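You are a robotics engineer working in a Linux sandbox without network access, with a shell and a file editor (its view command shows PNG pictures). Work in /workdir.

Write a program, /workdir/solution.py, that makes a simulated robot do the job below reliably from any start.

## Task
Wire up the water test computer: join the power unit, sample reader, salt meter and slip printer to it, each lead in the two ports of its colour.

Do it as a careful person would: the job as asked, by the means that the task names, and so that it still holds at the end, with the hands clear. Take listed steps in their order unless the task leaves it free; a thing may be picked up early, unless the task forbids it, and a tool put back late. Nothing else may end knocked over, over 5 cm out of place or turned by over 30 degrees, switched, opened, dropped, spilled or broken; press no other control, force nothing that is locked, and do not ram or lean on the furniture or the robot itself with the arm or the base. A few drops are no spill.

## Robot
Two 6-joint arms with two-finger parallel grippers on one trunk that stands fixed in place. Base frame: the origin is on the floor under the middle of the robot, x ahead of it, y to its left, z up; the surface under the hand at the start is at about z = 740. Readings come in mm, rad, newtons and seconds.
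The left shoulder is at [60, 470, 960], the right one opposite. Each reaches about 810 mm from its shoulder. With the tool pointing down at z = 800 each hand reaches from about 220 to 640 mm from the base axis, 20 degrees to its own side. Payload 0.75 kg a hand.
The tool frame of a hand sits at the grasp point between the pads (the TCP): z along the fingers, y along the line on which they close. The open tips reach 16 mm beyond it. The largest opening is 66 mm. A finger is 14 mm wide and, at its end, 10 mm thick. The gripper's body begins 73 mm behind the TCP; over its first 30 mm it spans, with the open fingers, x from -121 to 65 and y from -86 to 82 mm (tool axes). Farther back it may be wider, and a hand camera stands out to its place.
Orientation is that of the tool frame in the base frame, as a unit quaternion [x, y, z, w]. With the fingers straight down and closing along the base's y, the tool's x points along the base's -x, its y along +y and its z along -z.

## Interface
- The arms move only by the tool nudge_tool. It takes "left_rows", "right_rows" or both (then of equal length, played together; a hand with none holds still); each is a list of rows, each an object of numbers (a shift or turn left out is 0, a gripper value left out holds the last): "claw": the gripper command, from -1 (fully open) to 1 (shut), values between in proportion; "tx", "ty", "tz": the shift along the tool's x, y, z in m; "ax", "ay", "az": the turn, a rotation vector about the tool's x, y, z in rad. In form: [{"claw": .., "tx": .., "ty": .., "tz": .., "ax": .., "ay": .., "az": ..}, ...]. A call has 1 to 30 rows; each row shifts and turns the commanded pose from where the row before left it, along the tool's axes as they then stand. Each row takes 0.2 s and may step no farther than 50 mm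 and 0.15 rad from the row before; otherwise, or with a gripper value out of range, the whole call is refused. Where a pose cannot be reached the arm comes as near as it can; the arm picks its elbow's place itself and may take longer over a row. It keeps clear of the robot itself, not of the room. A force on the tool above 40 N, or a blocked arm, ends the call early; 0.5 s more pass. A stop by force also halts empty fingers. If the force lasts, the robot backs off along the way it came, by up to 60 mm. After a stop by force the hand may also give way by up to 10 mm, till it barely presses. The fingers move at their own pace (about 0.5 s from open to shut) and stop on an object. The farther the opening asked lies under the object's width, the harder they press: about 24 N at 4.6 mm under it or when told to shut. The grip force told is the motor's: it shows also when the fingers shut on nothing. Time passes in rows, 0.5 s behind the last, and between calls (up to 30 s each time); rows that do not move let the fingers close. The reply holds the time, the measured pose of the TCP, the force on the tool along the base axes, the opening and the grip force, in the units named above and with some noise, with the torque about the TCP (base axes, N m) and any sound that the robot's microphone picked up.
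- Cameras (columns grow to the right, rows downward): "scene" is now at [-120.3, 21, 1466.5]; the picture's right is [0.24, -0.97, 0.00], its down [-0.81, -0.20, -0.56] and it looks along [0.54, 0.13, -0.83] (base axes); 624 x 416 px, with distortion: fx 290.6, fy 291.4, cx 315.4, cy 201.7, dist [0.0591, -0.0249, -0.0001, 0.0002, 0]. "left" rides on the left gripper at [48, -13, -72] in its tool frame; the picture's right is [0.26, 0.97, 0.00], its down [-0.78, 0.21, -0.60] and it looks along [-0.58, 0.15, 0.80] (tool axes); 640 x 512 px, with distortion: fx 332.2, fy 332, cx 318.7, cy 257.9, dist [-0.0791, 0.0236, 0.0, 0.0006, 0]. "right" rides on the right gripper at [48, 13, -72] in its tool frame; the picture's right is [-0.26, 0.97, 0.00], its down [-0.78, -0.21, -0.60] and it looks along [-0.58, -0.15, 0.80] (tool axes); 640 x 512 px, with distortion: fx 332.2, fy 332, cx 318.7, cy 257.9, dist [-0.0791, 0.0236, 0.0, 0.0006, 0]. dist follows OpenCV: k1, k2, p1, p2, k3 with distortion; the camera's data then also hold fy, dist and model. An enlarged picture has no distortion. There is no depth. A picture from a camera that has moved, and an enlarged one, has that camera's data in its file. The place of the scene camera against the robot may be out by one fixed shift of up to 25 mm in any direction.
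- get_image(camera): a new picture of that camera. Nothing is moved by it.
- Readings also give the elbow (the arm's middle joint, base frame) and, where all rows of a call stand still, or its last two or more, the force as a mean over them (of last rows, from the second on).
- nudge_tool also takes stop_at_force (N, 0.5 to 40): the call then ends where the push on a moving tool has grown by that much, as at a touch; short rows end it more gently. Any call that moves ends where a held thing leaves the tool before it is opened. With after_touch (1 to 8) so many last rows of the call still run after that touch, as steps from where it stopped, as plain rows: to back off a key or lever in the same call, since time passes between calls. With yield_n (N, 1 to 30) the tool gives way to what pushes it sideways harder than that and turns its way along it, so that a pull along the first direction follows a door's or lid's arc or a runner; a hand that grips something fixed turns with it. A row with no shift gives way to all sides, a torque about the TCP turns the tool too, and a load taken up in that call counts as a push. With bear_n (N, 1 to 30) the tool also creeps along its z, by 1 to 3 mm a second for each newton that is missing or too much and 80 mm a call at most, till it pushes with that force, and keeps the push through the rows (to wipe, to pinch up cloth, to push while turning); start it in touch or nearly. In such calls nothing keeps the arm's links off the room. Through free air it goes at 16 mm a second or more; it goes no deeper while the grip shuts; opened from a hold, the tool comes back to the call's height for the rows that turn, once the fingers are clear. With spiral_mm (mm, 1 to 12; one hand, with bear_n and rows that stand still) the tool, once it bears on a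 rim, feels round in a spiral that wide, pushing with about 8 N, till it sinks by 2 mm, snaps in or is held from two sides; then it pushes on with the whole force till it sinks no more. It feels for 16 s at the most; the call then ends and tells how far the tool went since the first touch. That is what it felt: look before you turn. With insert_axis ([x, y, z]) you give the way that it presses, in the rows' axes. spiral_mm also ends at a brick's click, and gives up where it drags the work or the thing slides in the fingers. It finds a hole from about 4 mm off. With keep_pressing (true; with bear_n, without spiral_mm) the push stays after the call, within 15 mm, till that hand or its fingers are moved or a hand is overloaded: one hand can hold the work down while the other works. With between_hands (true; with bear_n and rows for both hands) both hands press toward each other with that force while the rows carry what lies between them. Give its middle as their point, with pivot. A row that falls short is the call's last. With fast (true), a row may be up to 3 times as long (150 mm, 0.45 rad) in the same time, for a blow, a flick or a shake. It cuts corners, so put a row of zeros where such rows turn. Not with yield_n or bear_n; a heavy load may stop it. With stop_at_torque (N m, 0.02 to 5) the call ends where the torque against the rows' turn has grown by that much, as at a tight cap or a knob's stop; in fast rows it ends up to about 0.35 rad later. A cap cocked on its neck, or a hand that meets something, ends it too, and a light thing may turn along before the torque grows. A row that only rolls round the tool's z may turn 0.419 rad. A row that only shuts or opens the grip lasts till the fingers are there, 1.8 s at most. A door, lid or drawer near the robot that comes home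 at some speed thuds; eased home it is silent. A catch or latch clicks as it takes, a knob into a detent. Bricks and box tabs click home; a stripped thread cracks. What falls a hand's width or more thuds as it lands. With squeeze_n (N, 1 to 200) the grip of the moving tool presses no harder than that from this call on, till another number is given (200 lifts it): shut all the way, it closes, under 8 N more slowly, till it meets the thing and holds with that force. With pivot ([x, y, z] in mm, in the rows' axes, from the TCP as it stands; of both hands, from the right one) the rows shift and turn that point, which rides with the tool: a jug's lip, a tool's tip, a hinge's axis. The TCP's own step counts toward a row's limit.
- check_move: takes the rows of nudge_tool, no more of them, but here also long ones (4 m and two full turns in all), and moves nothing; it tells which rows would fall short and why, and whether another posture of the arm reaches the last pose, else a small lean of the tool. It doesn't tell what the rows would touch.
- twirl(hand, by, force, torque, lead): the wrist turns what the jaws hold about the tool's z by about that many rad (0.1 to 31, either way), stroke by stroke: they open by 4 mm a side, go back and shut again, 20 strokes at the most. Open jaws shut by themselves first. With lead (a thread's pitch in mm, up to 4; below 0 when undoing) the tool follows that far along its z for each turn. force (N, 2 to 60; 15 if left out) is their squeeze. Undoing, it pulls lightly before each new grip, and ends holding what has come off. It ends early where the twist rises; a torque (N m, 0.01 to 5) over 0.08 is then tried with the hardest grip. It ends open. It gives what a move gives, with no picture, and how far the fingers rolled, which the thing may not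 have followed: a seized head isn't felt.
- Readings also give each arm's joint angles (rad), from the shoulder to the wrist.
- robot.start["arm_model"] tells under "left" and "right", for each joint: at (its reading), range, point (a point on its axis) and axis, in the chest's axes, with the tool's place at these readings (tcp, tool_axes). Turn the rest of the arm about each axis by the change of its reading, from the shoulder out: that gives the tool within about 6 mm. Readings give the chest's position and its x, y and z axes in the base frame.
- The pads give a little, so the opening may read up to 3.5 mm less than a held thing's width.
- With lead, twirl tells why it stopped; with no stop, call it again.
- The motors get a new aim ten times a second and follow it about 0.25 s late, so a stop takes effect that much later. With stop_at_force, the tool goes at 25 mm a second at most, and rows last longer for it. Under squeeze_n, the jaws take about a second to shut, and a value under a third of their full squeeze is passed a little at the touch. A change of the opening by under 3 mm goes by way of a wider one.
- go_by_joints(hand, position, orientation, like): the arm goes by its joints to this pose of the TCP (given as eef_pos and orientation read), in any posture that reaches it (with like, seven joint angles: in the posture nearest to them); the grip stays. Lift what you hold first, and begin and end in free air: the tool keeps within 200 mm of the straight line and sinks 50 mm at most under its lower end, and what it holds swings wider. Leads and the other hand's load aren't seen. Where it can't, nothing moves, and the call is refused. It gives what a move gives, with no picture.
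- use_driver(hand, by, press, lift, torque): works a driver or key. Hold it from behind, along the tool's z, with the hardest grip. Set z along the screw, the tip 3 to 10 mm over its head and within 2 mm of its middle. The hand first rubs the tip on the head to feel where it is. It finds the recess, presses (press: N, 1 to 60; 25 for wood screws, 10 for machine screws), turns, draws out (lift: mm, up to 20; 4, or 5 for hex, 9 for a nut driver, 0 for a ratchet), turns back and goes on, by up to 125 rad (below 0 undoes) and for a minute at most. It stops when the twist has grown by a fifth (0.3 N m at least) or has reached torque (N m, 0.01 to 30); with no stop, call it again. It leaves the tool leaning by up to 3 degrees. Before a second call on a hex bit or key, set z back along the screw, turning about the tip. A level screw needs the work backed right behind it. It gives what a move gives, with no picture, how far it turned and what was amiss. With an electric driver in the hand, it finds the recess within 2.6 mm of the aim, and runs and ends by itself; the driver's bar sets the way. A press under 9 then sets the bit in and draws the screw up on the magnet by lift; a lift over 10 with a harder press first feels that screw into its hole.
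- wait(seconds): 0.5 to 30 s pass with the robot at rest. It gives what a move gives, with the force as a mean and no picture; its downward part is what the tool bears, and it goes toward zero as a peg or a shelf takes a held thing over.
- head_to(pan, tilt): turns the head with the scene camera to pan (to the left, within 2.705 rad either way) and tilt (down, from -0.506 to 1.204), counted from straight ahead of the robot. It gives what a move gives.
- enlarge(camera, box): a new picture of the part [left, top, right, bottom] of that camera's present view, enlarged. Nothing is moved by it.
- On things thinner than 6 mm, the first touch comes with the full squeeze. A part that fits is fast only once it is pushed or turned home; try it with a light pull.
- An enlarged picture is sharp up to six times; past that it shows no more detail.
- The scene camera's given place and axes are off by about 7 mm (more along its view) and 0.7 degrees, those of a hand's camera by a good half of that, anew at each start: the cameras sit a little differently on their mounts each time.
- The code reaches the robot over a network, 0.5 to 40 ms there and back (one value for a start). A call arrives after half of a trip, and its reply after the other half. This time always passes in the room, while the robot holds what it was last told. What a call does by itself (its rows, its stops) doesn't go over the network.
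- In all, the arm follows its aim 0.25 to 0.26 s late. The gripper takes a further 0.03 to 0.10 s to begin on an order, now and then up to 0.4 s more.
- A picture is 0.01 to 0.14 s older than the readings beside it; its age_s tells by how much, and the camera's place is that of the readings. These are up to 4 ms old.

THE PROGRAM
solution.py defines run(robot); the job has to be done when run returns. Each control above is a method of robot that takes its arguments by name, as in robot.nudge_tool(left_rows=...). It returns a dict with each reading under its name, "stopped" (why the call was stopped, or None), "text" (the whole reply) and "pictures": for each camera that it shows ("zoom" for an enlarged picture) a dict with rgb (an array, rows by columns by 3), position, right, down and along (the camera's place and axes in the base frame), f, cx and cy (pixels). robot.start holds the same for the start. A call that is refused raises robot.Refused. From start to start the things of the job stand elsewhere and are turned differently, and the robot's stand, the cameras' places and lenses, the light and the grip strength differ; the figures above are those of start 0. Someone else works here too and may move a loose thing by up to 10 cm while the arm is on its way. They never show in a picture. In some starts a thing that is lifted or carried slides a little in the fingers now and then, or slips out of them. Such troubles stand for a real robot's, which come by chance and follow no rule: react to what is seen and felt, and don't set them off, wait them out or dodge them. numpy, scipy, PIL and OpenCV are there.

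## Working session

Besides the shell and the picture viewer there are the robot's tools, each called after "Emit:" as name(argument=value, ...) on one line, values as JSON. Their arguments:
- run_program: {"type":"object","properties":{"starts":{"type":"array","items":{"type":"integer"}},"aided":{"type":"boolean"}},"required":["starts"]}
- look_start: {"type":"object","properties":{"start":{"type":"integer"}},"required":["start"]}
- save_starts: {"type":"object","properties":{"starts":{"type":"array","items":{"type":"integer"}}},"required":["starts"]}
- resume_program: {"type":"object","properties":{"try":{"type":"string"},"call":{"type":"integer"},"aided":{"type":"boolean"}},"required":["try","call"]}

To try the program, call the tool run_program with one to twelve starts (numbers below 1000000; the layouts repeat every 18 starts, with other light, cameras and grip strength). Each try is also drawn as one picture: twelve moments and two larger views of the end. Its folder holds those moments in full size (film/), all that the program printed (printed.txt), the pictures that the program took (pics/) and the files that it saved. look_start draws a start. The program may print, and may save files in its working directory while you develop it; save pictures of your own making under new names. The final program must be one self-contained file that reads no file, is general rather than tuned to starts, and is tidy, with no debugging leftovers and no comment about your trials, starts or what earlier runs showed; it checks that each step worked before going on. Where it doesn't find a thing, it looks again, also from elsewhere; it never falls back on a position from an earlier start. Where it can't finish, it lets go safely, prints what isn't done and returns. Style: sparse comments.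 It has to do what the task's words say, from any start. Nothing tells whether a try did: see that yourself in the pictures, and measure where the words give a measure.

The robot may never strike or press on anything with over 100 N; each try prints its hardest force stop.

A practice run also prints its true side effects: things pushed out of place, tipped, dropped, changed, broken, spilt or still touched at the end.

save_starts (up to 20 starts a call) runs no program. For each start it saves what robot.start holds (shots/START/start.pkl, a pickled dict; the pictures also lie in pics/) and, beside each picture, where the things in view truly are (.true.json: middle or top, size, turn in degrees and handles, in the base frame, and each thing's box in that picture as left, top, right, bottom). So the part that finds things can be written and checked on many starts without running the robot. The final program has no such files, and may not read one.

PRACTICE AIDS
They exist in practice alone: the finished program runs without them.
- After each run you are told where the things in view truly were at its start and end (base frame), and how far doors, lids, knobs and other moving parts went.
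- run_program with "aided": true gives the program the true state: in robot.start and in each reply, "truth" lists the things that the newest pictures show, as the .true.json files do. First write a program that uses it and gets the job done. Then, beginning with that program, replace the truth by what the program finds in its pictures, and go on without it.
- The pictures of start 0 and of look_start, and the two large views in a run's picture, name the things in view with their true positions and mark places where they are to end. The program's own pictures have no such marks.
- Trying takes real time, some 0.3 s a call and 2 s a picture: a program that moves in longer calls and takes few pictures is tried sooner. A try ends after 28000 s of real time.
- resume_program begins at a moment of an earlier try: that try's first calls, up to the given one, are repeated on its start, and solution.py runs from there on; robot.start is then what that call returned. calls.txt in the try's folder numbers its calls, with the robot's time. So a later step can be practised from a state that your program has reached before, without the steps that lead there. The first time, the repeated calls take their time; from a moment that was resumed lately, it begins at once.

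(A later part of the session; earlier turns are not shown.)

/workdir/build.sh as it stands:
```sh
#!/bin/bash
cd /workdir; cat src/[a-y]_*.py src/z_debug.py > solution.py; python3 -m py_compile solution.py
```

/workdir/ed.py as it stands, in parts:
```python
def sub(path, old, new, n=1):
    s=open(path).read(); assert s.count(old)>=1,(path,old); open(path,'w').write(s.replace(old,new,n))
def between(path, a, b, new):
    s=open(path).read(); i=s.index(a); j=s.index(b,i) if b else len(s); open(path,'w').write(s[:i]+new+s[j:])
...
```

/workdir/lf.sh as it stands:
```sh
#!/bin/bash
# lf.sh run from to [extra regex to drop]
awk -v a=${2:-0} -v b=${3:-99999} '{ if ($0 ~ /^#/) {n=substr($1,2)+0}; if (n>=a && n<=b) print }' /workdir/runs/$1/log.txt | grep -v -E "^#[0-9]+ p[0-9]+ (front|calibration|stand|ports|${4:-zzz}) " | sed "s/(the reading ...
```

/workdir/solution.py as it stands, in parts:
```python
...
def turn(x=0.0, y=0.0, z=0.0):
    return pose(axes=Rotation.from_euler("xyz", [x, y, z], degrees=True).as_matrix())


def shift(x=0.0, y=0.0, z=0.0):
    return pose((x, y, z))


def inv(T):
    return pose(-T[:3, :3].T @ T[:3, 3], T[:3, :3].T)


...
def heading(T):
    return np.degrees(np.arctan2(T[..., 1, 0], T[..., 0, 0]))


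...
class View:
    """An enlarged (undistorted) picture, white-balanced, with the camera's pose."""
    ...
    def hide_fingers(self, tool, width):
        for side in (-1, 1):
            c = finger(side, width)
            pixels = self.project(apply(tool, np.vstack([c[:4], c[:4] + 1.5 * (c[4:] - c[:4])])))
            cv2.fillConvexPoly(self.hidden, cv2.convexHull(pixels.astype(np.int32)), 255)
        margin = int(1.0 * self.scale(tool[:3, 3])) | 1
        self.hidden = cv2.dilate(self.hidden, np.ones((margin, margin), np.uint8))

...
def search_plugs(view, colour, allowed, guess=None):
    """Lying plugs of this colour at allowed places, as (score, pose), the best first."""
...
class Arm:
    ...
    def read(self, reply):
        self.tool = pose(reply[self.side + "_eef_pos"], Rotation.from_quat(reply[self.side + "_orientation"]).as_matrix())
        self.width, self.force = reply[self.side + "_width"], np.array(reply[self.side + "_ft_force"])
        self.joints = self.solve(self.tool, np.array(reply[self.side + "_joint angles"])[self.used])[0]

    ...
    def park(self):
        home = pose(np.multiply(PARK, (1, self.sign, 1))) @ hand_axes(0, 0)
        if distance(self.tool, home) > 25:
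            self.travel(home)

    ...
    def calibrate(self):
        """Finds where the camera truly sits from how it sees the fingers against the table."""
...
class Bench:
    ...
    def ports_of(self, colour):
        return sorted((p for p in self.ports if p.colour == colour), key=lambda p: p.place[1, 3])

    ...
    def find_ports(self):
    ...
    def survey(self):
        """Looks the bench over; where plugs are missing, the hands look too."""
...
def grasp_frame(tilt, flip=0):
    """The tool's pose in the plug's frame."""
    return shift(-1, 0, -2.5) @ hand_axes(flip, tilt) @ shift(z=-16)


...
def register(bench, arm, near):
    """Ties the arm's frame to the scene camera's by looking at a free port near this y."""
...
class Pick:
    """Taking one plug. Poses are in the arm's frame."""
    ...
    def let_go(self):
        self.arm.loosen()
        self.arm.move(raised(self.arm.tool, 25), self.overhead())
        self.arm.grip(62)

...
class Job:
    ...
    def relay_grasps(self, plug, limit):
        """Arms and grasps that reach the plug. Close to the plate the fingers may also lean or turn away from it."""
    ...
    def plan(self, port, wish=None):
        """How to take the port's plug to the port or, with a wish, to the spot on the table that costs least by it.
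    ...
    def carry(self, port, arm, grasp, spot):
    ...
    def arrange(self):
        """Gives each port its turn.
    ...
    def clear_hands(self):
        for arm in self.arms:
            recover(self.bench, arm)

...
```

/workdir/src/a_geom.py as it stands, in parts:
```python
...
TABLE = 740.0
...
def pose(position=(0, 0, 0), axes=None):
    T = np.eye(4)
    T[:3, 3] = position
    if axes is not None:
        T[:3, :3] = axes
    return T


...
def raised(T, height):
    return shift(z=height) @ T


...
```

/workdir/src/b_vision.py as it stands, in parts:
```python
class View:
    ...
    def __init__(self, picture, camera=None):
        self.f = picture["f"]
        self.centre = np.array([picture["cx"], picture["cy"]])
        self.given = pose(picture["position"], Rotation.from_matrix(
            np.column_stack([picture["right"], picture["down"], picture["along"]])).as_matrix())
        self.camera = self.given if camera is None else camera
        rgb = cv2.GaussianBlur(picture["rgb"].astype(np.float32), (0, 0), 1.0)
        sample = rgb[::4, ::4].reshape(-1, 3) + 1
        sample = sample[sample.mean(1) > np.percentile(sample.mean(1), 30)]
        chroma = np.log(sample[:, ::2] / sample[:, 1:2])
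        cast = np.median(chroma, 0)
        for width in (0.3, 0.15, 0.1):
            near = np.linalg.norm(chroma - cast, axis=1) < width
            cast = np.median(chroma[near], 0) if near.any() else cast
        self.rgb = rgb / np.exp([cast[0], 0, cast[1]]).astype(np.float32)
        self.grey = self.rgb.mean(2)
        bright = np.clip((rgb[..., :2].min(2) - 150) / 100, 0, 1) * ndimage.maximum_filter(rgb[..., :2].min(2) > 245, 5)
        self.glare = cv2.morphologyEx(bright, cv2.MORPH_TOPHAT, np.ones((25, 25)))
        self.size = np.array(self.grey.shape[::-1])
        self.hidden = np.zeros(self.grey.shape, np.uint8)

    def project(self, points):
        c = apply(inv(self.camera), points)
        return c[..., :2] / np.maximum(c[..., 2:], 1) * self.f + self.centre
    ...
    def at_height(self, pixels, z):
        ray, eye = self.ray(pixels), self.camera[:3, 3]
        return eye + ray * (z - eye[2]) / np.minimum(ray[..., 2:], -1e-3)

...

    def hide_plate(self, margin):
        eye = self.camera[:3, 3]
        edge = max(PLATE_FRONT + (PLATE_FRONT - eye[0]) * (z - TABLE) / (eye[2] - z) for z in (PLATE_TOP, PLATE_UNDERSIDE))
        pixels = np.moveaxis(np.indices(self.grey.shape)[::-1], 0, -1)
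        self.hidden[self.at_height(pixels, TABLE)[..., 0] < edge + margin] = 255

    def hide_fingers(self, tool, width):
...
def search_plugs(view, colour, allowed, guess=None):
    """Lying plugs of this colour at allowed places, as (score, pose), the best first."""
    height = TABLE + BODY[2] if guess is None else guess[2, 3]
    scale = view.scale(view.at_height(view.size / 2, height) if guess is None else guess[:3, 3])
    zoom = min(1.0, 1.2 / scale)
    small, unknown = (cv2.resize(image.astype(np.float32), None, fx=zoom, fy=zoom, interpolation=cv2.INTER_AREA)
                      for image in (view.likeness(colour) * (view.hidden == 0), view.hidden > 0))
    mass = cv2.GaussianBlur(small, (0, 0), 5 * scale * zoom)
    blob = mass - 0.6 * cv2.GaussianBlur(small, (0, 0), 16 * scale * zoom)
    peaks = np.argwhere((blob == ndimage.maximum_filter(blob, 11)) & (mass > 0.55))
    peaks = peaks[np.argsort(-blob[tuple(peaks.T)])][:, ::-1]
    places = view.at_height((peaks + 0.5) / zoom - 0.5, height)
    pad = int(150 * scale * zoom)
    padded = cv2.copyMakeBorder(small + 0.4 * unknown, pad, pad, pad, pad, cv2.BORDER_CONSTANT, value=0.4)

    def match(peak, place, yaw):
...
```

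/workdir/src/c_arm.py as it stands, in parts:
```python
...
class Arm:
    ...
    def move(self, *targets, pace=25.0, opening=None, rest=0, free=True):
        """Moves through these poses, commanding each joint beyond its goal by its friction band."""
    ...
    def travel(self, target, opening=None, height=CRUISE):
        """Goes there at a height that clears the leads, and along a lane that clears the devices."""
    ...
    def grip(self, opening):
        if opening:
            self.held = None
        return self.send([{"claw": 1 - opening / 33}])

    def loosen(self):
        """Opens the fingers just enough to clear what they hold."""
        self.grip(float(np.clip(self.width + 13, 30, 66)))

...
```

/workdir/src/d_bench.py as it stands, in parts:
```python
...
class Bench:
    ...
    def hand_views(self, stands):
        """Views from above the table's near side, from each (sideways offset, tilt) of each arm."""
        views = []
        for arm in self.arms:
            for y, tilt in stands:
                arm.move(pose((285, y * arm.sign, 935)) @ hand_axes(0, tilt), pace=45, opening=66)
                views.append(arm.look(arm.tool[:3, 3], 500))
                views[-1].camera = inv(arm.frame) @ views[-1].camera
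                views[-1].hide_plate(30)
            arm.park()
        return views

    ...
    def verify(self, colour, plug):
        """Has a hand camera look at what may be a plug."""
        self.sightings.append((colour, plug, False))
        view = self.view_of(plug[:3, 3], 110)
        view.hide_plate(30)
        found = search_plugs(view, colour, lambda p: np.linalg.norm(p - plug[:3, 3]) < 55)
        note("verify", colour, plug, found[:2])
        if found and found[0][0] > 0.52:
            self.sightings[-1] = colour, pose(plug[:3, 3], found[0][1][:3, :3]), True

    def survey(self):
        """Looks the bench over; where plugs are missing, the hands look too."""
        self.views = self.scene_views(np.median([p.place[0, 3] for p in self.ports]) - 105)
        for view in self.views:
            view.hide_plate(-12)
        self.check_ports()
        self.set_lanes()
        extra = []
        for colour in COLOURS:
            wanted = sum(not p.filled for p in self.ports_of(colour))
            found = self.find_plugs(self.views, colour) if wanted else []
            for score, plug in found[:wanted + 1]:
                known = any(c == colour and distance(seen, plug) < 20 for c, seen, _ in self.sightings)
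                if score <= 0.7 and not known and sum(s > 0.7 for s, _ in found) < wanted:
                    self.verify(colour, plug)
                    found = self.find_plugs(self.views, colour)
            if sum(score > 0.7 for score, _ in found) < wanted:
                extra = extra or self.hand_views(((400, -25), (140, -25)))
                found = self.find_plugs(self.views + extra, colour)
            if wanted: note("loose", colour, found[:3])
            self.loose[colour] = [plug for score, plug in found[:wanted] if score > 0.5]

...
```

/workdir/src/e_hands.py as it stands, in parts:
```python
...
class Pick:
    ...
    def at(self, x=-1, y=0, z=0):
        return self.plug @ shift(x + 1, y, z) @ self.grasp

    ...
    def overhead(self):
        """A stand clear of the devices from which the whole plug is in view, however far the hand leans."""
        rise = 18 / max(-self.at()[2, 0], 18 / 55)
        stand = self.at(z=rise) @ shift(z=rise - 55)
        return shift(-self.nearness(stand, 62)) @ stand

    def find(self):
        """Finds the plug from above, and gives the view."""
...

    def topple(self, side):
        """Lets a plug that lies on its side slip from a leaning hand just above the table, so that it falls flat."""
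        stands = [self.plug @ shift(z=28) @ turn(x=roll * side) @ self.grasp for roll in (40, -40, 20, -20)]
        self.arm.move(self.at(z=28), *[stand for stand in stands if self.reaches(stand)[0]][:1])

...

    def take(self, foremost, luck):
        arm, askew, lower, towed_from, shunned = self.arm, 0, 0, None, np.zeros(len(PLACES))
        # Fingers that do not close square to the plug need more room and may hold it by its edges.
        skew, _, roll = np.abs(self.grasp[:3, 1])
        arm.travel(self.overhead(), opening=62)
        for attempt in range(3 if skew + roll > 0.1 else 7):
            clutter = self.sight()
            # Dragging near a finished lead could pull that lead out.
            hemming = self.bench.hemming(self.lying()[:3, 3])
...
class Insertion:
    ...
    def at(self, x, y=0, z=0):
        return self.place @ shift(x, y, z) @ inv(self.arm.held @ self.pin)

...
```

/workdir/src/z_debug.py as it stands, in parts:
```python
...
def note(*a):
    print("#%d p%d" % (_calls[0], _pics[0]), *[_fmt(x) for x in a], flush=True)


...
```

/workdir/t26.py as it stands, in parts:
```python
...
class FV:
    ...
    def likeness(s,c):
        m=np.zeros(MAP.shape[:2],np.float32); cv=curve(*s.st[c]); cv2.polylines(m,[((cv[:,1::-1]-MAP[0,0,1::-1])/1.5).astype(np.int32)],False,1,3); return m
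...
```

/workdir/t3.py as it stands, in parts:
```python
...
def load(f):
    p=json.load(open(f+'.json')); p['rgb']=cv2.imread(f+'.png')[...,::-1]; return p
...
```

View /workdir/v/m.png

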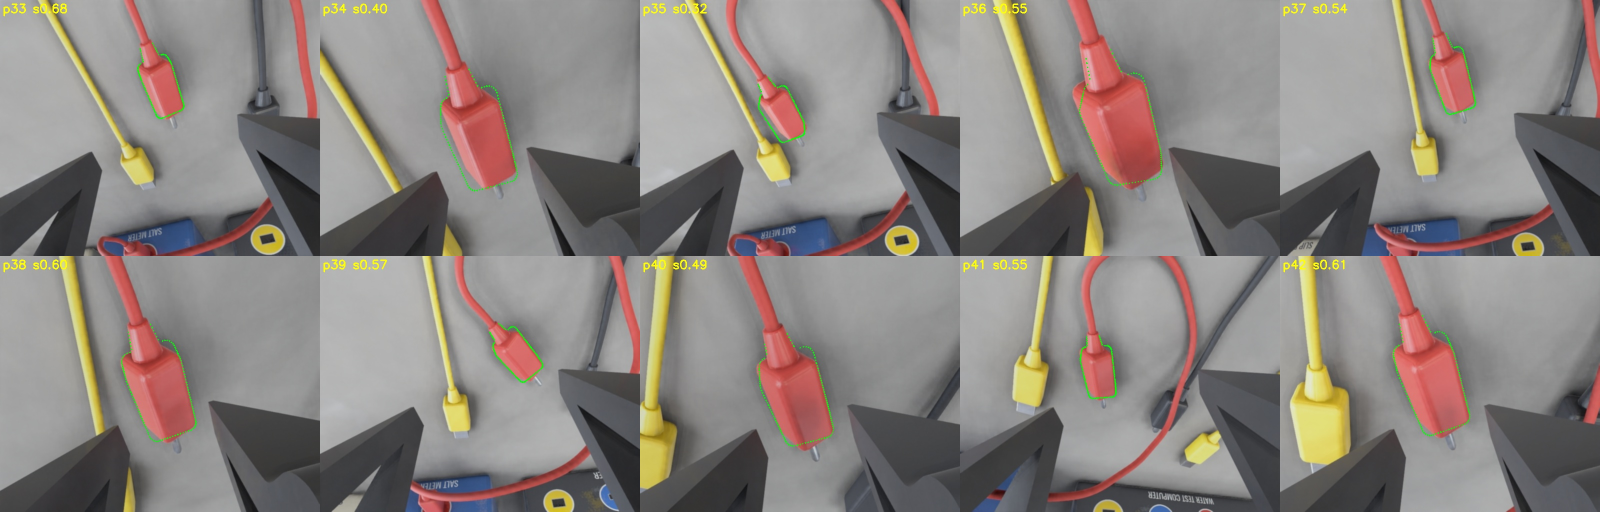

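```bash
cd /workdir; mkdir -p old/src_v13 && cp src/*.py old/src_v13/; cat > e1.py <<'EOF'
from ed import *
between(H, "    def topple(self, side):", "    def take(self, foremost, luck):", '''    def stroke(self, top, way):
        """Presses the shut fingertips on the plug's back, which this tool pose just touches, and draws them this way."""
        arm = self.arm
        arm.move(raised(top, 12))
        arm.grip(0)
        for depth in range(0, 13, 3):
            touch = raised(top, -depth)
            arm.move(touch, pace=5, rest=2, free=False)
            note("stroke", arm.tool[:3, 3] - touch[:3, 3], arm.force)
            if arm.tool[2, 3] > touch[2, 3] + 3.5:
                break
        arm.move(pose(way / 2) @ touch, pose(way) @ touch, pace=5, free=False)
        note("stroked", arm.tool[:3, 3] - touch[:3, 3], arm.force)
        arm.move(raised(arm.tool, 30))

    def topple(self, side):
        """Rolls the gripped plug, which lies on its side, over onto its back."""
        top = raised(self.arm.tool, 11)
        self.arm.loosen()
        self.stroke(top, 15 * side * self.plug[:3, 1])

    def drag(self, way):
        """Slides a plug that the fingers cannot get round this way."""
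        axes = self.plug[:3, :3]
        for _ in range(2):
            self.arm.travel(self.overhead(), opening=50)
            self.find()
            self.plug = pose(self.plug[:3, 3], axes)
        self.stroke(self.at(), way)

''')
sub(V, '''        self.hidden = np.zeros(self.grey.shape, np.uint8)
''', '''        self.hidden = np.zeros(self.grey.shape, np.uint8)
        # Where the plate's dark edge may show.
        self.fringe = np.zeros(self.grey.shape, bool)
''')
sub(V, '''    def hide_plate(self, margin):''', '''    def hide_plate(self, fringe=0):''')
sub(V, '''        self.hidden[self.at_height(pixels, TABLE)[..., 0] < edge + margin] = 255
''', '''        beyond = self.at_height(pixels, TABLE)[..., 0] - edge + 12
        self.hidden[beyond < 0], self.fringe = 255, beyond < fringe
''')
sub(V, '''    small, unknown = (cv2.resize(image.astype(np.float32), None, fx=zoom, fy=zoom, interpolation=cv2.INTER_AREA)
                      for image in (view.likeness(colour) * (view.hidden == 0), view.hidden > 0))
''', '''    hidden = (view.hidden > 0) | view.fringe & (colour == "black")
    small, unknown = (cv2.resize(image.astype(np.float32), None, fx=zoom, fy=zoom, interpolation=cv2.INTER_AREA)
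                      for image in (view.likeness(colour) * ~hidden, hidden))
''')
sub(B, "views[-1].hide_plate(30)", "views[-1].hide_plate(42)")
sub(B, "view.hide_plate(30)", "view.hide_plate(42)")
sub(B, "view.hide_plate(-12)", "view.hide_plate()")
EOF
python3 e1.py; cat ed.py; grep -n "def topple" -A3 src/e_hands.py; grep -n "def take" src/e_hands.py; ./build.sh; W=150 ./lf.sh 043_start8 0 999 | grep -n "TEST" ; W=150 ./lf.sh 043_start13 0 999 | grep "TEST"; cat src/z_debug.py | head -92
```

```text
def sub(path, old, new, n=1):
    s=open(path).read(); assert s.count(old)>=1,(path,old); open(path,'w').write(s.replace(old,new,n))
def between(path, a, b, new):
    s=open(path).read(); i=s.index(a); j=s.index(b,i) if b else len(s); open(path,'w').write(s[:i]+new+s[j:])
G,V,A,B,H,J=('/workdir/src/'+n+'.py' for n in ('a_geom','b_vision','c_arm','d_bench','e_hands','f_job'))
159:    def topple(self, side):
160-        """Rolls the gripped plug, which lies on its side, over onto its back."""
161-        top = raised(self.arm.tool, 11)
162-        self.arm.loosen()
174:    def take(self, foremost, luck):
76:#120 p18 TEST bring red <274 -136 747 y0> <243 -112 747 y87> 6.02 [0.0 1.0 0.2]
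90:#157 p24 TEST before red <202 -85 747 y69> True
101:#172 p26 TEST after red <241 -102 747 y59>
106:#175 p26 TEST bring blue <303 154 747 y0> <243 128 747 y-71> 6.00 [0.0 1.0 -0.2]
119:#211 p32 TEST trouble 'NoneType' object is not subscriptable
124:#226 p36 TEST bring red <241 -102 747 y59> <401 -177 747 y0> 10.40 [0.0 1.0 0.0]
135:#255 p42 TEST before red <404 -185 747 y-15> True
146:#280 p48 TEST after red <371 -193 747 y-27>
151:#293 p52 TEST trouble min() iterable argument is empty
#103 p18 TEST bring red <401 -99 747 y-18> <243 -76 747 y87> 14.14 [0.0 1.0 0.0]
#139 p24 TEST trouble 'NoneType' object is not subscriptable
#154 p28 TEST bring blue <357 272 747 y36> <243 141 747 y-80> 117.81 [0.0 1.0 -0.2]
#213 p40 TEST before blue <236 193 747 y-108> True
#239 p46 TEST after blue <238 196 747 y-111>
#265 p54 TEST bring blue <238 196 747 y-111> <414 206 747 y0> 7.84 [0.0 1.0 0.0]
#340 p68 TEST trouble fingers did not close cleanly on blue plug


import os, pickle, time
np.set_printoptions(suppress=True, linewidth=200, precision=1)
_calls = [0]; _pics = [0]


def _fmt(a):
    if isinstance(a, np.ndarray):
        if a.shape == (4, 4): return "<%d %d %d y%d>" % (*a[:3, 3], heading(a))
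        if a.shape == (6,) and np.abs(a[3:]).max() < 3.2 and not getattr(a, "raw", 0): a = a * [1, 1, 1, 57.3, 57.3, 57.3]
        return "[" + " ".join("%.1f" % v for v in a.ravel()) + "]"
    if isinstance(a, (float, np.floating)): return "%.2f" % a
    if isinstance(a, (list, tuple)): return "(" + ", ".join(_fmt(x) for x in a) + ")"
    return str(a)


def note(*a):
    print("#%d p%d" % (_calls[0], _pics[0]), *[_fmt(x) for x in a], flush=True)


def extra(r):
    return [l for l in r["text"].split("\n") if not l.startswith(("left", "right", "chest", "head", "clock", "stops so far"))]


_fit = Fit.__init__; _last = []
def _fit2(self, start, parts, *a, **k):
    _fit(self, start, parts, *a, **k)
    view = parts[0][0]
    if getattr(view, "number", None) is None: return
    img = getattr(view, "drawn", None)
    if img is None:
        img = view.drawn = (255 * (np.clip(view.rgb[..., ::-1], 0, 255) / 255) ** 0.75).astype(np.uint8).copy()
    img = img.copy()
    for v, _, o in parts:
        if v is view:
            px = v.project(apply(self.pose, o(v, self.pose)[0]))
            for p, s in zip(px, v.shows(px)):
                cv2.circle(img, tuple(np.clip(p * 4, -1e5, 1e5).astype(int).tolist()), 5, (0, 255, 0) if s else (255, 0, 255), -1, shift=2)
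    cv2.putText(img, "p%d s%.2f" % (view.number, self.support), (5, 25), 0, 0.8, (0, 255, 255), 2)
    cv2.imwrite("dbg/%03d.jpg" % view.number, img)
Fit.__init__ = _fit2

_look = Arm.look
def _look2(self, *a, **k):
    v = _look(self, *a, **k); _pics[0] += 1; v.number = _pics[0]
    cv2.imwrite("dbg/%03d.jpg" % v.number, np.clip(v.rgb[..., ::-1], 0, 255).astype(np.uint8))
    pickle.dump(dict(pic=_last[0], camera=v.camera, tool=self.tool, width=self.width, side=self.side), open("dbg/%03d.pkl" % v.number, "wb"))
    return v
Arm.look = _look2


_rec = []
_send = Arm.send
def _send2(self, rows, **options):
    before = dict(tool0=self.tool, joints0=self.joints.copy(), command=self.command, held=self.held is not None)
    try:
        return _send(self, rows, **options)
    finally:
        r = _reply[0]
        _rec.append(dict(before, n=_calls[0], side=self.side, rows=rows, options=options, tool=self.tool, joints=self.joints.copy(), after=self.command,
                         cj=self.solve(before["command"])[0], force=r[self.side + "_ft_force"], torque=r[self.side + "_torque"], clock=r["clock"], stopped=r["stopped"], width=self.width))
Arm.send = _send2
_reply = [None]


class _Robot:
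    def __init__(self, r): self.r = r; self.start = r.start; self.Refused = r.Refused
    def __getattr__(self, n):
        f = getattr(self.r, n)
        def g(**k):
            _calls[0] += 1
            out = f(**k)
            if n == "nudge_tool": _reply[0] = out
            if n == "enlarge": _last[:] = [out["pictures"]["zoom"]]
            if n in ("nudge_tool", "go_by_joints", "wait") and extra(out): note("!!", str(extra(out)).replace("; the commanded pose is now the measured one", "")[:260])
            if n == "check_move" and "short" in out["text"]: note("check", out["text"][:130])
            if n == "enlarge" and k["camera"] == "scene": pickle.dump(_last[0], open("dbg/s%03d.pkl" % _calls[0], "wb"))
            return out
        return g


_run = run
def run(robot):
    os.makedirs("dbg", exist_ok=True)
    import sys
    out = sys.stdout; sys.stdout = open("log.txt", "w")
    try: _run(_Robot(robot))
    finally:
        pickle.dump(dict(rec=_rec, start={k: v for k, v in robot.start.items() if k != "pictures"}), open("rec.pkl", "wb"))
        sys.stdout.close(); sys.stdout = out
        print("".join(l for l in open("log.txt") if not l.startswith("#"))[-900:])
```

```bash
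cd /workdir; cat > t44.py <<'EOF'
import pickle,numpy as np
src=open('solution.py').read().split('import os, pickle, time')[0]
exec(src); note=lambda *a:None
for run,ps,col in (('043_start8',range(29,33),'blue'),('043_start13',range(21,25),'red')):
    for p in ps:
        d=pickle.load(open(f'runs/{run}/dbg/{p:03d}.pkl','rb'))
        out=[]
        for mode in (0,1):
            v=View(d['pic'],d['camera']); v.hide_fingers(d['tool'],d['width']); v.hide_plate(42)
            if mode==0: v.hidden[v.fringe]=255
            out.append([(round(float(s),2),T[:2,3].round().tolist(),round(heading(T))) for s,T in search_plugs(v,col,lambda q:q[0]<330)][:2])
        print(run,p,'old',out[0],'new',out[1])
EOF
python3 t44.py
cat > test_hook.py <<'EOF'

def _work(self):
    bench = self.bench
    for arm in self.arms: arm.park()
    for arm in self.arms: arm.calibrate(); arm.park()
    bench.find_ports()
    for arm in self.arms: register(bench, arm, 190 * arm.sign); arm.park()
    def look(): bench.sightings = []; bench.survey(); self.arrange()
    for colour in ("red", "blue"):
        for _ in range(3):
            look()
            first = next(p for p in bench.ports_of(colour) if not p.on_computer)
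            if first.filled: break
            try: self.carry(*self.plan(first))
            except self.faults as t: note("TEST trouble", str(t)); self.clear_hands()
    for colour in ("red", "blue", "black"):
        try:
            look()
            port = next(p for p in bench.ports_of(colour) if p.on_computer)
            c, arm, g, flip = self.relay_grasps(port.plug, 100)[0]
            pick = Pick(bench, arm, colour, arm.frame @ port.plug, g)
            for k in range(3):
                note("TEST take", colour, k)
                pick.take(9, k)
                arm.move(pick.at(z=1), rest=1)
                pick.topple((-1) ** k)
                pick.let_go()
                pick.find()
            note("TEST take", colour, "last")
            pick.take(9, 0)
            pick.let_go()
        except (*self.faults, TypeError) as t: note("TEST trouble", str(t)); self.clear_hands()
Job.work = _work
EOF
./build.sh; cat test_hook.py >> solution.py
```

```text
043_start8 29 old [] new []
043_start8 30 old [(0.59, [196.0, 117.0], -84)] new [(0.97, [195.0, 118.0], -84)]
043_start8 31 old [] new []
043_start8 32 old [] new []
043_start13 21 old [(0.52, [297.0, 655.0], 24), (0.48, [276.0, 651.0], -171)] new [(0.52, [297.0, 655.0], 24), (0.48, [276.0, 651.0], -171)]
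043_start13 22 old [] new []
043_start13 23 old [] new []
043_start13 24 old [(0.93, [206.0, -93.0], 78)] new [(0.99, [206.0, -93.0], 78)]
```

Emit:
run_program(starts=[2,170])

```text
start 2: the program ran to its end; ended at 425 s after 340 calls; force stops 0; side effects: none; picture: runs/044_start2/film.png
truly, at the start (base frame, mm): blue lead middle [210.0, 312.0, 743.0]; blue plug middle [324.0, 399.0, 747.0], turned -85.0 degrees; blue plug middle [336.0, 246.0, 747.0], turned -85.0 degrees; black lead middle [239.0, 22.0, 744.0]; black plug middle [367.0, 87.0, 747.0], turned -96.0 degrees; black plug middle [351.0, -66.0, 747.0], turned -95.0 degrees; yellow lead middle [255.0, -72.0, 743.0]; yellow plug middle [388.0, -16.0, 747.0], turned -99.0 degrees; yellow plug middle [363.0, -168.0, 747.0], turned -99.0 degrees; red lead middle [249.0, -307.0, 743.0]; red plug middle [370.0, -227.0, 747.0], turned -89.0 degrees; red plug middle [373.0, -381.0, 747.0], turned -89.0 degrees; salt meter middle [528.0, -221.0, 780.0], turned -93.0 degrees; test computer middle [552.0, 9.0, 877.0], turned -90.0 degrees; sample reader middle [543.0, 245.0, 791.0], turned -87.0 degrees; slip printer middle [536.0, -376.0, 805.0], turned -95.0 degrees
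truly, at the end (base frame, mm): blue lead middle [282.0, 249.0, 750.0]; blue plug middle [452.0, 241.0, 779.0], turned -88.0 degrees; blue plug middle [325.0, 200.0, 747.0], turned -80.0 degrees; black lead middle [242.0, 23.0, 744.0]; black plug middle [367.0, 87.0, 747.0], turned -96.0 degrees; black plug middle [358.0, -59.0, 747.0], turned -94.0 degrees; yellow lead middle [255.0, -68.0, 743.0]; yellow plug middle [388.0, -16.0, 747.0], turned -99.0 degrees; yellow plug middle [363.0, -167.0, 747.0], turned -105.0 degrees; red lead middle [287.0, -194.0, 750.0]; red plug middle [367.0, -225.0, 747.0], turned -134.0 degrees; red plug middle [419.0, -207.0, 780.0], turned -100.0 degrees; reagent tablet box middle [300.0, 690.0, 748.0], turned 7.0 degrees; power unit middle [534.0, 417.0, 783.0], turned -81.0 degrees; slip printer middle [536.0, -376.0, 805.0], turned -95.0 degrees; salt meter middle [508.0, -222.0, 780.0], turned -99.0 degrees
Not done: no plug is surely home in the black port of the power unit, the black port of the computer, the blue port of the computer, the red port of the computer, the yellow port of the slip printer, the yellow port of the computer.

start 170: the program ran to its end; ended at 369 s after 319 calls; force stops 0; side effects: none; picture: runs/044_start170/film.png
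truly, at the start (base frame, mm): blue lead middle [206.0, 247.0, 743.0]; blue plug middle [334.0, 309.0, 747.0], turned -97.0 degrees; blue plug middle [316.0, 156.0, 747.0], turned -97.0 degrees; black lead middle [285.0, 191.0, 743.0]; black plug middle [428.0, 194.0, 747.0], turned -121.0 degrees; black plug middle [348.0, 62.0, 747.0], turned -121.0 degrees; yellow lead middle [244.0, -139.0, 743.0]; yellow plug middle [341.0, -31.0, 747.0], turned -74.0 degrees; yellow plug middle [382.0, -180.0, 747.0], turned -74.0 degrees; red lead middle [171.0, -227.0, 741.0]; red plug middle [289.0, -142.0, 748.0], turned -87.0 degrees; red plug middle [297.0, -296.0, 747.0], turned -87.0 degrees; salt meter middle [529.0, -227.0, 780.0], turned -88.0 degrees; sample reader middle [555.0, 238.0, 791.0], turned -90.0 degrees; test computer middle [548.0, -1.0, 877.0], turned -88.0 degrees; slip printer middle [549.0, -381.0, 805.0], turned -84.0 degrees
truly, at the end (base frame, mm): blue lead middle [292.0, 235.0, 752.0]; blue plug middle [465.0, 238.0, 780.0], turned -90.0 degrees; blue plug middle [332.0, 152.0, 747.0], turned -97.0 degrees; black lead middle [290.0, 191.0, 743.0]; black plug middle [428.0, 194.0, 747.0], turned -121.0 degrees; black plug middle [362.0, 69.0, 747.0], turned -118.0 degrees; yellow lead middle [244.0, -139.0, 743.0]; yellow plug middle [341.0, -31.0, 747.0], turned -74.0 degrees; yellow plug middle [382.0, -180.0, 747.0], turned -74.0 degrees; red lead middle [267.0, -221.0, 752.0]; red plug middle [301.0, -109.0, 747.0], turned -65.0 degrees; red plug middle [442.0, -229.0, 780.0], turned -88.0 degrees; reagent tablet box middle [300.0, 690.0, 748.0], turned 7.0 degrees; power unit middle [541.0, 415.0, 783.0], turned -69.0 degrees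; slip printer middle [549.0, -381.0, 805.0], turned -84.0 degrees; salt meter middle [530.0, -226.0, 780.0], turned -88.0 degrees
Not done: no plug is surely home in the black port of the power unit, the black port of the computer, the blue port of the computer, the red port of the computer, the yellow port of the slip printer, the yellow port of the computer.
```

```bash
cd /workdir; for r in 044_start2 044_start170; do grep -E "TEST|grip|TOPPLE|TOW|Trouble|stroked|!!" runs/$r/log.txt | sed 's/ p[0-9]* / /; s/TEST take/\nT/; s/-3.00 0 //' | tr '\n' ' ' | sed 's/ T /\n T /g' | cut -c1-260; echo; done
```

```text
#36 grip -5.00 0 16.70 #53 !! ['heard: snap'] #73 grip -5.00 0 17.00 #91 !! ['heard: snap'] #103 
 T red 0 #111 grip -17.00 0 2.00 #123 grip -7.00 0 17.00 #133 stroked [5.5 9.8 5.4] [-14.8 -15.2 21.6] #138 
 T red 1 #145 grip -1.00 0 16.60 #153 stroked [-7.5 -8.7 5.1] [8.0 11.2 -4.1] #158 
 T red 2 #166 grip 16.90 #174 stroked [10.5 11.3 4.9] [-10.5 -13.1 13.4] #179 
 T red last #187 grip 16.90 #194 
 T blue 0 #201 grip 17.00 #210 stroked [-4.1 7.6 5.7] [5.7 -11.8 -2.4] #215 
 T blue 1 #222 grip 17.20 #230 stroked [7.5 -11.8 5.3] [-6.4 12.4 9.9] #235 
 T blue 2 #242 grip 17.00 #250 stroked [-2.4 8.5 5.5] [6.3 -12.0 -1.1] #255 
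 T blue last #262 grip 17.00 #269 
 T black 0 #276 grip 16.70 #283 stroked [0.2 16.8 6.0] [-6.5 -15.6 4.4] #288 
 T black 1 #295 grip 17.10 #302 stroked [1.2 -9.3 4.6] [6.4 14.2 -2.4] #307 
 T black 2 #314 grip 16.80 #321 stroked [3.9 13.7 4.7] [-6.0 -15.2 5.6] #326 
 T black last #334 grip 17.00 

#36 grip -5.00 0 17.10 #54 !! ['heard: snap'] #74 grip -5.00 0 17.00 #91 !! ['heard: snap'] #103 
 T red 0 #110 grip 17.20 #118 stroked [3.6 14.2 5.1] [-5.5 -15.8 13.2] #123 
 T red 1 #130 grip 17.40 #138 stroked [3.5 -8.5 5.1] [4.6 13.5 -3.0] #143 
 T red 2 #150 grip 17.00 #158 stroked [-0.6 12.8 4.1] [-3.8 -13.2 7.4] #163 
 T red last #170 grip 17.00 #177 
 T blue 0 #184 grip 17.00 #192 stroked [2.7 8.5 5.5] [5.7 -12.5 -2.7] #197 
 T blue 1 #204 grip 17.00 #212 stroked [1.8 -13.5 5.8] [-4.9 14.7 11.7] #217 
 T blue 2 #224 grip 17.00 #232 stroked [6.4 11.5 5.7] [5.2 -12.0 -1.1] #237 
 T blue last #244 grip 17.10 #251 
 T black 0 #258 grip 17.50 #264 stroked [8.4 11.3 -0.1] [8.5 -13.8 -6.9] #269 
 T black 1 #276 grip 17.00 #282 stroked [-10.4 -12.1 2.8] [-7.5 12.7 2.9] #287 
 T black 2 #295 grip 17.30 #301 stroked [9.9 10.8 1.8] [9.8 -13.9 -6.8] #306 
 T black last #313 grip 17.00 
```

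```bash
cd /workdir; cat > e1.py <<'EOF'
from ed import *
between(H, "    def topple(self, side):", "    def drag(self, way):", '''    def topple(self, side):
        """Rolls the gripped plug, which lies on its side, over. Pressed near an edge, it tips rather than slides."""
        way = side * self.plug[:3, 1]
        top = pose(3 * way + [0, 0, 11]) @ self.arm.tool
        self.arm.loosen()
        self.arm.move(raised(self.arm.tool, 20))
        self.stroke(top, 15 * way)

''')
sub('test_hook.py', '''                pick.topple((-1) ** k)
''', '''                way = (-1) ** k * pick.plug[:3, 1]; top = pose((4.5 + k) * way + [0, 0, 9]) @ arm.tool
                arm.loosen(); arm.move(raised(arm.tool, 20)); pick.stroke(top, 13 * way)
''')
sub('test_hook.py', '''    for colour in ("red", "blue"):
        for _ in range(3):''', '''    for colour in ("blue",):
        for _ in range(3):''')
sub('test_hook.py', '''("red", "blue", "black")''', '''("blue", "red")''')
EOF
python3 e1.py; ./build.sh; cat test_hook.py >> solution.py; for r in 044_start2 044_start170; do grep -A1 stroked runs/$r/log.txt | grep plug | awk '{print $7,$8,$9}' | tr '\n' ' '; echo; done
```

```text
[18.7 2.8 -1.6 [2.7 -12.8 -1.7 [-1.3 13.6 0.3 [4.6 -9.1 -0.9 [2.9 -19.7 1.2 [-2.5 6.0 -0.7 [1.5 11.8 1.0 [1.0 -7.4 0.1 [-0.4 7.9 1.1 
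[6.6 16.5 0.1 [2.2 -4.7 -0.1 [3.6 19.3 1.7 [5.4 9.5 0.3 [1.1 -12.0 -0.5 [3.7 10.4 0.3 [4.2 10.6 -0.3 [3.1 3.8 0.0 [3.0 1.3 -0.1 
```

Emit:
run_program(starts=[3,170])

```text
start 3: the program ran to its end; ended at 233 s after 189 calls; force stops 0; side effects: none; picture: runs/045_start3/film.png
truly, at the start (base frame, mm): blue lead middle [266.0, 227.0, 743.0]; blue plug middle [381.0, 331.0, 747.0], turned -68.0 degrees; blue plug middle [385.0, 180.0, 747.0], turned -74.0 degrees; black lead middle [346.0, 78.0, 743.0]; black plug middle [473.0, 142.0, 747.0], turned -95.0 degrees; black plug middle [457.0, -11.0, 747.0], turned -96.0 degrees; yellow lead middle [287.0, -94.0, 743.0]; yellow plug middle [378.0, 18.0, 748.0], turned -71.0 degrees; yellow plug middle [427.0, -128.0, 747.0], turned -71.0 degrees; red lead middle [316.0, -420.0, 743.0]; red plug middle [398.0, -300.0, 747.0], turned -67.0 degrees; red plug middle [459.0, -442.0, 747.0], turned -67.0 degrees; test computer middle [581.0, -49.0, 877.0], turned -92.0 degrees; sample reader middle [592.0, 191.0, 791.0], turned -90.0 degrees; salt meter middle [605.0, -272.0, 780.0], turned -90.0 degrees; power unit middle [604.0, 331.0, 783.0], turned -87.0 degrees
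truly, at the end (base frame, mm): blue lead middle [315.0, 232.0, 751.0]; blue plug middle [502.0, 192.0, 780.0], turned -90.0 degrees; blue plug middle [280.0, 138.0, 747.0], turned -124.0 degrees; black lead middle [329.0, 60.0, 743.0]; black plug middle [443.0, 147.0, 747.0], turned -79.0 degrees; black plug middle [457.0, -11.0, 747.0], turned -97.0 degrees; yellow lead middle [287.0, -98.0, 743.0]; yellow plug middle [377.0, 15.0, 748.0], turned -63.0 degrees; yellow plug middle [427.0, -128.0, 747.0], turned -71.0 degrees; red lead middle [320.0, -415.0, 743.0]; red plug middle [405.0, -289.0, 747.0], turned -64.0 degrees; red plug middle [459.0, -442.0, 747.0], turned -67.0 degrees; reagent tablet box middle [350.0, 640.0, 748.0], turned 7.0 degrees; slip printer middle [599.0, -426.0, 805.0], turned -92.0 degrees; white mailer right inner wall middle [369.0, 757.0, 741.0], turned to 0.0 degrees (shut 90.0, open 0.0); white mailer right wall top middle [369.0, 789.0, 741.0], turned to 0.0 degrees (shut 90.0, open 0.0)
truly, parts that move: white mailer right inner wall turns from 90 (shut) to 0 (open) degrees: 0 at the start, 0 to 0 on the way, 0 at the end; white mailer right wall top turns from 90 (shut) to 0 (open) degrees: 0 at the start, 0 to 0 on the way, 0 at the end
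Not done: no plug is surely home in the black port of the power unit, the black port of the computer, the blue port of the computer, the red port of the salt meter, the red port of the computer, the yellow port of the slip printer, the yellow port of the computer.

start 170: the program ran to its end; ended at 254 s after 221 calls; force stops 0; side effects: none; picture: runs/045_start170/film.png
truly, at the start (base frame, mm): blue lead middle [206.0, 247.0, 743.0]; blue plug middle [334.0, 309.0, 747.0], turned -97.0 degrees; blue plug middle [316.0, 156.0, 747.0], turned -97.0 degrees; black lead middle [285.0, 191.0, 743.0]; black plug middle [428.0, 194.0, 747.0], turned -121.0 degrees; black plug middle [348.0, 62.0, 747.0], turned -121.0 degrees; yellow lead middle [244.0, -139.0, 743.0]; yellow plug middle [341.0, -31.0, 747.0], turned -74.0 degrees; yellow plug middle [382.0, -180.0, 747.0], turned -74.0 degrees; red lead middle [171.0, -227.0, 741.0]; red plug middle [289.0, -142.0, 748.0], turned -87.0 degrees; red plug middle [297.0, -296.0, 747.0], turned -87.0 degrees; salt meter middle [529.0, -227.0, 780.0], turned -88.0 degrees; sample reader middle [555.0, 238.0, 791.0], turned -90.0 degrees; test computer middle [548.0, -1.0, 877.0], turned -88.0 degrees; slip printer middle [549.0, -381.0, 805.0], turned -84.0 degrees
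truly, at the end (base frame, mm): blue lead middle [291.0, 238.0, 752.0]; blue plug middle [464.0, 237.0, 780.0], turned -90.0 degrees; blue plug middle [329.0, 159.0, 747.0], turned -97.0 degrees; black lead middle [285.0, 191.0, 743.0]; black plug middle [428.0, 194.0, 747.0], turned -121.0 degrees; black plug middle [348.0, 62.0, 747.0], turned -121.0 degrees; yellow lead middle [244.0, -138.0, 743.0]; yellow plug middle [341.0, -31.0, 747.0], turned -74.0 degrees; yellow plug middle [382.0, -180.0, 747.0], turned -74.0 degrees; red lead middle [175.0, -222.0, 742.0]; red plug middle [295.0, -124.0, 747.0], turned -81.0 degrees; red plug middle [297.0, -296.0, 747.0], turned -87.0 degrees; reagent tablet box middle [300.0, 690.0, 748.0], turned 7.0 degrees; power unit middle [541.0, 415.0, 783.0], turned -69.0 degrees; slip printer middle [549.0, -381.0, 805.0], turned -84.0 degrees; salt meter middle [529.0, -227.0, 780.0], turned -88.0 degrees
Not done: no plug is surely home in the black port of the power unit, the black port of the computer, the blue port of the computer, the red port of the salt meter, the red port of the computer, the yellow port of the slip printer, the yellow port of the computer.
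```

```bash
cd /workdir; for r in 045_start3 045_start170; do grep -E "TEST|grip|TOPPLE|TOW|Trouble|stroked|!!" runs/$r/log.txt | sed 's/ p[0-9]* / /; s/TEST take/\nT/; s/-3.00 0 //; s/stroked \(\[[^]]*\]\).*/\1/' | tr '\n' ' ' | sed 's/ T /\n T /g' | cut -c1-260; echo; done
```

```text
#36 grip 1.00 0 16.70 #51 !! ['heard: snap'] #63 
 T blue 0 #70 grip 1.00 0 16.60 #79 [-3.0 9.7 4.4] #84 
 T blue 1 #92 grip 9.00 0 17.10 #92 TOW #102 grip -11.00 0 16.70 #102 TOW #107 TEST trouble the blue plug lies otherwise than it seemed #113 
 T red 0 #121 grip 17.20 #130 [1.1 8.5 6.0] #135 
 T red 1 #142 grip 16.80 #150 [8.5 -5.6 4.3] #155 
 T red 2 #162 grip 16.80 #171 [2.7 8.1 6.3] #176 
 T red last #183 grip 17.00 

#42 grip -5.00 0 17.30 #58 !! ['heard: snap'] #70 
 T blue 0 #77 grip 16.60 #86 [2.9 7.5 6.5] #91 
 T blue 1 #99 grip 17.10 #107 [1.2 -10.8 3.5] #112 
 T blue 2 #119 grip 17.00 #128 [4.7 4.7 6.6] #133 
 T blue last #140 grip 17.10 #147 
 T red 0 #154 grip 17.20 #162 [2.4 13.2 4.8] #167 
 T red 1 #175 grip 17.10 #183 [3.1 -8.3 4.7] #188 
 T red 2 #195 grip 17.00 #203 [3.1 12.0 5.1] #208 
 T red last #215 grip 17.00 
```

```bash
cd /workdir; cat > test_hook.py <<'EOF'

_variant = [0]
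_strokeA = Pick.topple
def _topple(self, side):
    arm = self.arm
    v = "BAC"[_variant[0] % 3]; _variant[0] += 1
    note("VARIANT", v)
    way, start = side * self.plug[:3, 1], arm.tool
    if v == "A": return _strokeA(self, side)
    if v == "B":
        at = lambda s, z: pose((s - 13) * -way * -1 + [0, 0, z]) @ start
        arm.grip(41)
        at = lambda s, z: pose((s + 13) * way + [0, 0, z]) @ start
        arm.move(at(-2, 4), at(5, 8), at(20, 10), pace=3, rest=1)
        return
    edge = self.plug @ turn(x=-42 * side) @ inv(self.plug) @ start
    arm.move(raised(start, 12), raised(edge, 10), raised(edge, 0), rest=1, free=False)
    arm.grip(24)
    arm.move(pose(25 * way + [0, 0, 3]) @ edge, pace=5)
Pick.topple = _topple

def _work(self):
    bench = self.bench
    for arm in self.arms: arm.park()
    for arm in self.arms: arm.calibrate(); arm.park()
    bench.find_ports()
    for arm in self.arms: register(bench, arm, 190 * arm.sign); arm.park()
    def look(): bench.sightings = []; bench.survey(); self.arrange()
    for colour in ("blue", "red"):
        look()
        port = next(p for p in bench.ports_of(colour) if not p.on_computer)
        arm = self.arms[colour == "red"]
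        g = grasp_frame(5)
        pick = Pick(bench, arm, colour, arm.frame @ port.plug, g)
        home = None
        for k in range(7):
            try:
                note("TEST take", colour, k)
                pick.take(9, k)
                home = pose(pick.plug[:3, 3] * [0, 1, 1] + [350, 0, 0]) if home is None else home
                roll = -arm.sign * (85, 70, 95)[k % 3]
                up = home @ shift(z=85)
                arm.move(raised(arm.tool, 30), up @ g, up @ turn(x=roll) @ g, rest=1)
                arm.grip(66)
                arm.move(up @ g)
                pick.plug = home
                arm.travel(pick.overhead()); pick.find(); pick.limit = 40
            except (*self.faults, TypeError) as t:
                note("TEST trouble", str(t)); self.clear_hands(); look()
                if port.plug is None: break
                pick = Pick(bench, arm, colour, arm.frame @ port.plug, g)
        self.clear_hands()
Job.work = _work
EOF
./build.sh; cat test_hook.py >> solution.py
```

```text
(no output)
```

Emit:
run_program(starts=[9,5])

```text
start 9: the program ran to its end; ended at 318 s after 217 calls; force stops 0; side effects: none; picture: runs/046_start9/film.png
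truly, at the start (base frame, mm): blue lead middle [328.0, 405.0, 743.0]; blue plug middle [430.0, 505.0, 747.0], turned -78.0 degrees; blue plug middle [461.0, 354.0, 747.0], turned -78.0 degrees; black lead middle [356.0, 121.0, 744.0]; black plug middle [422.0, 249.0, 747.0], turned -60.0 degrees; black plug middle [498.0, 116.0, 747.0], turned -61.0 degrees; yellow lead middle [373.0, 4.0, 744.0]; yellow plug middle [502.0, 67.0, 748.0], turned -97.0 degrees; yellow plug middle [486.0, -86.0, 747.0], turned -96.0 degrees; red lead middle [334.0, -246.0, 743.0]; red plug middle [444.0, -152.0, 747.0], turned -82.0 degrees; red plug middle [466.0, -305.0, 747.0], turned -82.0 degrees; salt meter middle [626.0, -123.0, 780.0], turned -89.0 degrees; test computer middle [637.0, 102.0, 877.0], turned -84.0 degrees; sample reader middle [635.0, 341.0, 791.0], turned -87.0 degrees; slip printer middle [634.0, -275.0, 805.0], turned -88.0 degrees
truly, at the end (base frame, mm): blue lead middle [300.0, 388.0, 742.0]; blue plug middle [367.0, 491.0, 747.0], turned -78.0 degrees; blue plug middle [461.0, 354.0, 747.0], turned -79.0 degrees; black lead middle [356.0, 121.0, 744.0]; black plug middle [422.0, 249.0, 747.0], turned -60.0 degrees; black plug middle [498.0, 116.0, 747.0], turned -61.0 degrees; yellow lead middle [373.0, 4.0, 744.0]; yellow plug middle [502.0, 67.0, 748.0], turned -97.0 degrees; yellow plug middle [486.0, -86.0, 747.0], turned -96.0 degrees; red lead middle [273.0, -195.0, 737.0]; red plug middle [442.0, -152.0, 747.0], turned -92.0 degrees; red plug middle [335.0, -290.0, 747.0], turned -95.0 degrees; reagent tablet box middle [400.0, 790.0, 748.0], turned 7.0 degrees; power unit middle [656.0, 491.0, 783.0], turned -90.0 degrees; sample reader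 middle [635.0, 341.0, 791.0], turned -87.0 degrees; slip printer middle [634.0, -275.0, 805.0], turned -88.0 degrees
truly, parts that move: white mailer right inner wall turns from 90 (shut) to 0 (open) degrees: 0 at the start, 0 to 0 on the way, 0 at the end
Not done: no plug is surely home in the black port of the power unit, the black port of the computer, the blue port of the sample reader, the blue port of the computer, the red port of the salt meter, the red port of the computer, the yellow port of the slip printer, the yellow port of the computer.

start 5: the program ran to its end; ended at 307 s after 209 calls; force stops 0; side effects: none; picture: runs/046_start5/film.png
truly, at the start (base frame, mm): blue lead middle [267.0, 357.0, 743.0]; blue plug middle [382.0, 443.0, 747.0], turned -86.0 degrees; blue plug middle [392.0, 289.0, 747.0], turned -86.0 degrees; black lead middle [336.0, 257.0, 743.0]; black plug middle [479.0, 265.0, 747.0], turned -120.0 degrees; black plug middle [403.0, 131.0, 747.0], turned -120.0 degrees; yellow lead middle [298.0, -73.0, 743.0]; yellow plug middle [404.0, 25.0, 747.0], turned -80.0 degrees; yellow plug middle [432.0, -127.0, 747.0], turned -80.0 degrees; red lead middle [306.0, -280.0, 743.0]; red plug middle [414.0, -183.0, 747.0], turned -80.0 degrees; red plug middle [440.0, -335.0, 747.0], turned -80.0 degrees; salt meter middle [595.0, -179.0, 780.0], turned -91.0 degrees; test computer middle [598.0, 47.0, 877.0], turned -88.0 degrees
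truly, at the end (base frame, mm): blue lead middle [252.0, 347.0, 742.0]; blue plug middle [351.0, 428.0, 747.0], turned -89.0 degrees; blue plug middle [392.0, 289.0, 747.0], turned -85.0 degrees; black lead middle [336.0, 257.0, 743.0]; black plug middle [479.0, 265.0, 747.0], turned -120.0 degrees; black plug middle [403.0, 131.0, 747.0], turned -120.0 degrees; yellow lead middle [298.0, -73.0, 743.0]; yellow plug middle [404.0, 25.0, 747.0], turned -80.0 degrees; yellow plug middle [432.0, -127.0, 747.0], turned -80.0 degrees; red lead middle [265.0, -248.0, 743.0]; red plug middle [412.0, -184.0, 747.0], turned -90.0 degrees; red plug middle [356.0, -356.0, 747.0], turned -105.0 degrees; reagent tablet box middle [350.0, 740.0, 748.0], turned 7.0 degrees; power unit middle [577.0, 435.0, 783.0], turned -82.0 degrees; slip printer middle [581.0, -333.0, 805.0], turned -91.0 degrees; sample reader middle [605.0, 288.0, 791.0], turned -90.0 degrees
Not done: no plug is surely home in the black port of the power unit, the black port of the computer, the blue port of the sample reader, the blue port of the computer, the red port of the computer, the red port of the salt meter, the yellow port of the slip printer, the yellow port of the computer.
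```

```bash
cd /workdir; for r in 046_start9 046_start5; do grep -E "TEST|grip|VARIANT|TOW|Trouble|STOP|stopped" runs/$r/log.txt | sed 's/^#[0-9]* p[0-9]* //; s/TEST take/\nT/; s/-3.00 0 //; s/stroked \(\[[^]]*\]\).*/\1/' | tr '\n' ' ' | sed 's/ T /\n T /g' | cut -c1-260; echo; done
```

```text
 T blue 0 grip 17.20 
 T blue 1 grip 16.90 
 T blue 2 grip 16.70 
 T blue 3 grip 16.90 
 T blue 4 grip 17.10 
 T blue 5 grip 16.90 
 T blue 6 grip 17.10 
 T red 0 grip -15.00 0 17.10 TOW grip 17.10 
 T red 1 grip 17.00 
 T red 2 grip 16.70 
 T red 3 grip 16.70 
 T red 4 grip 17.10 
 T red 5 grip 16.90 
 T red 6 grip 16.80 


 T blue 0 grip 16.90 
 T blue 1 grip 17.10 
 T blue 2 grip 16.80 
 T blue 3 grip 16.80 
 T blue 4 grip 17.20 
 T blue 5 grip 17.10 
 T blue 6 grip 17.00 
 T red 0 grip 17.00 
 T red 1 grip 16.90 
 T red 2 grip 17.20 
 T red 3 grip 16.70 
 T red 4 grip 17.00 
 T red 5 grip 17.00 
 T red 6 grip 16.90 
```

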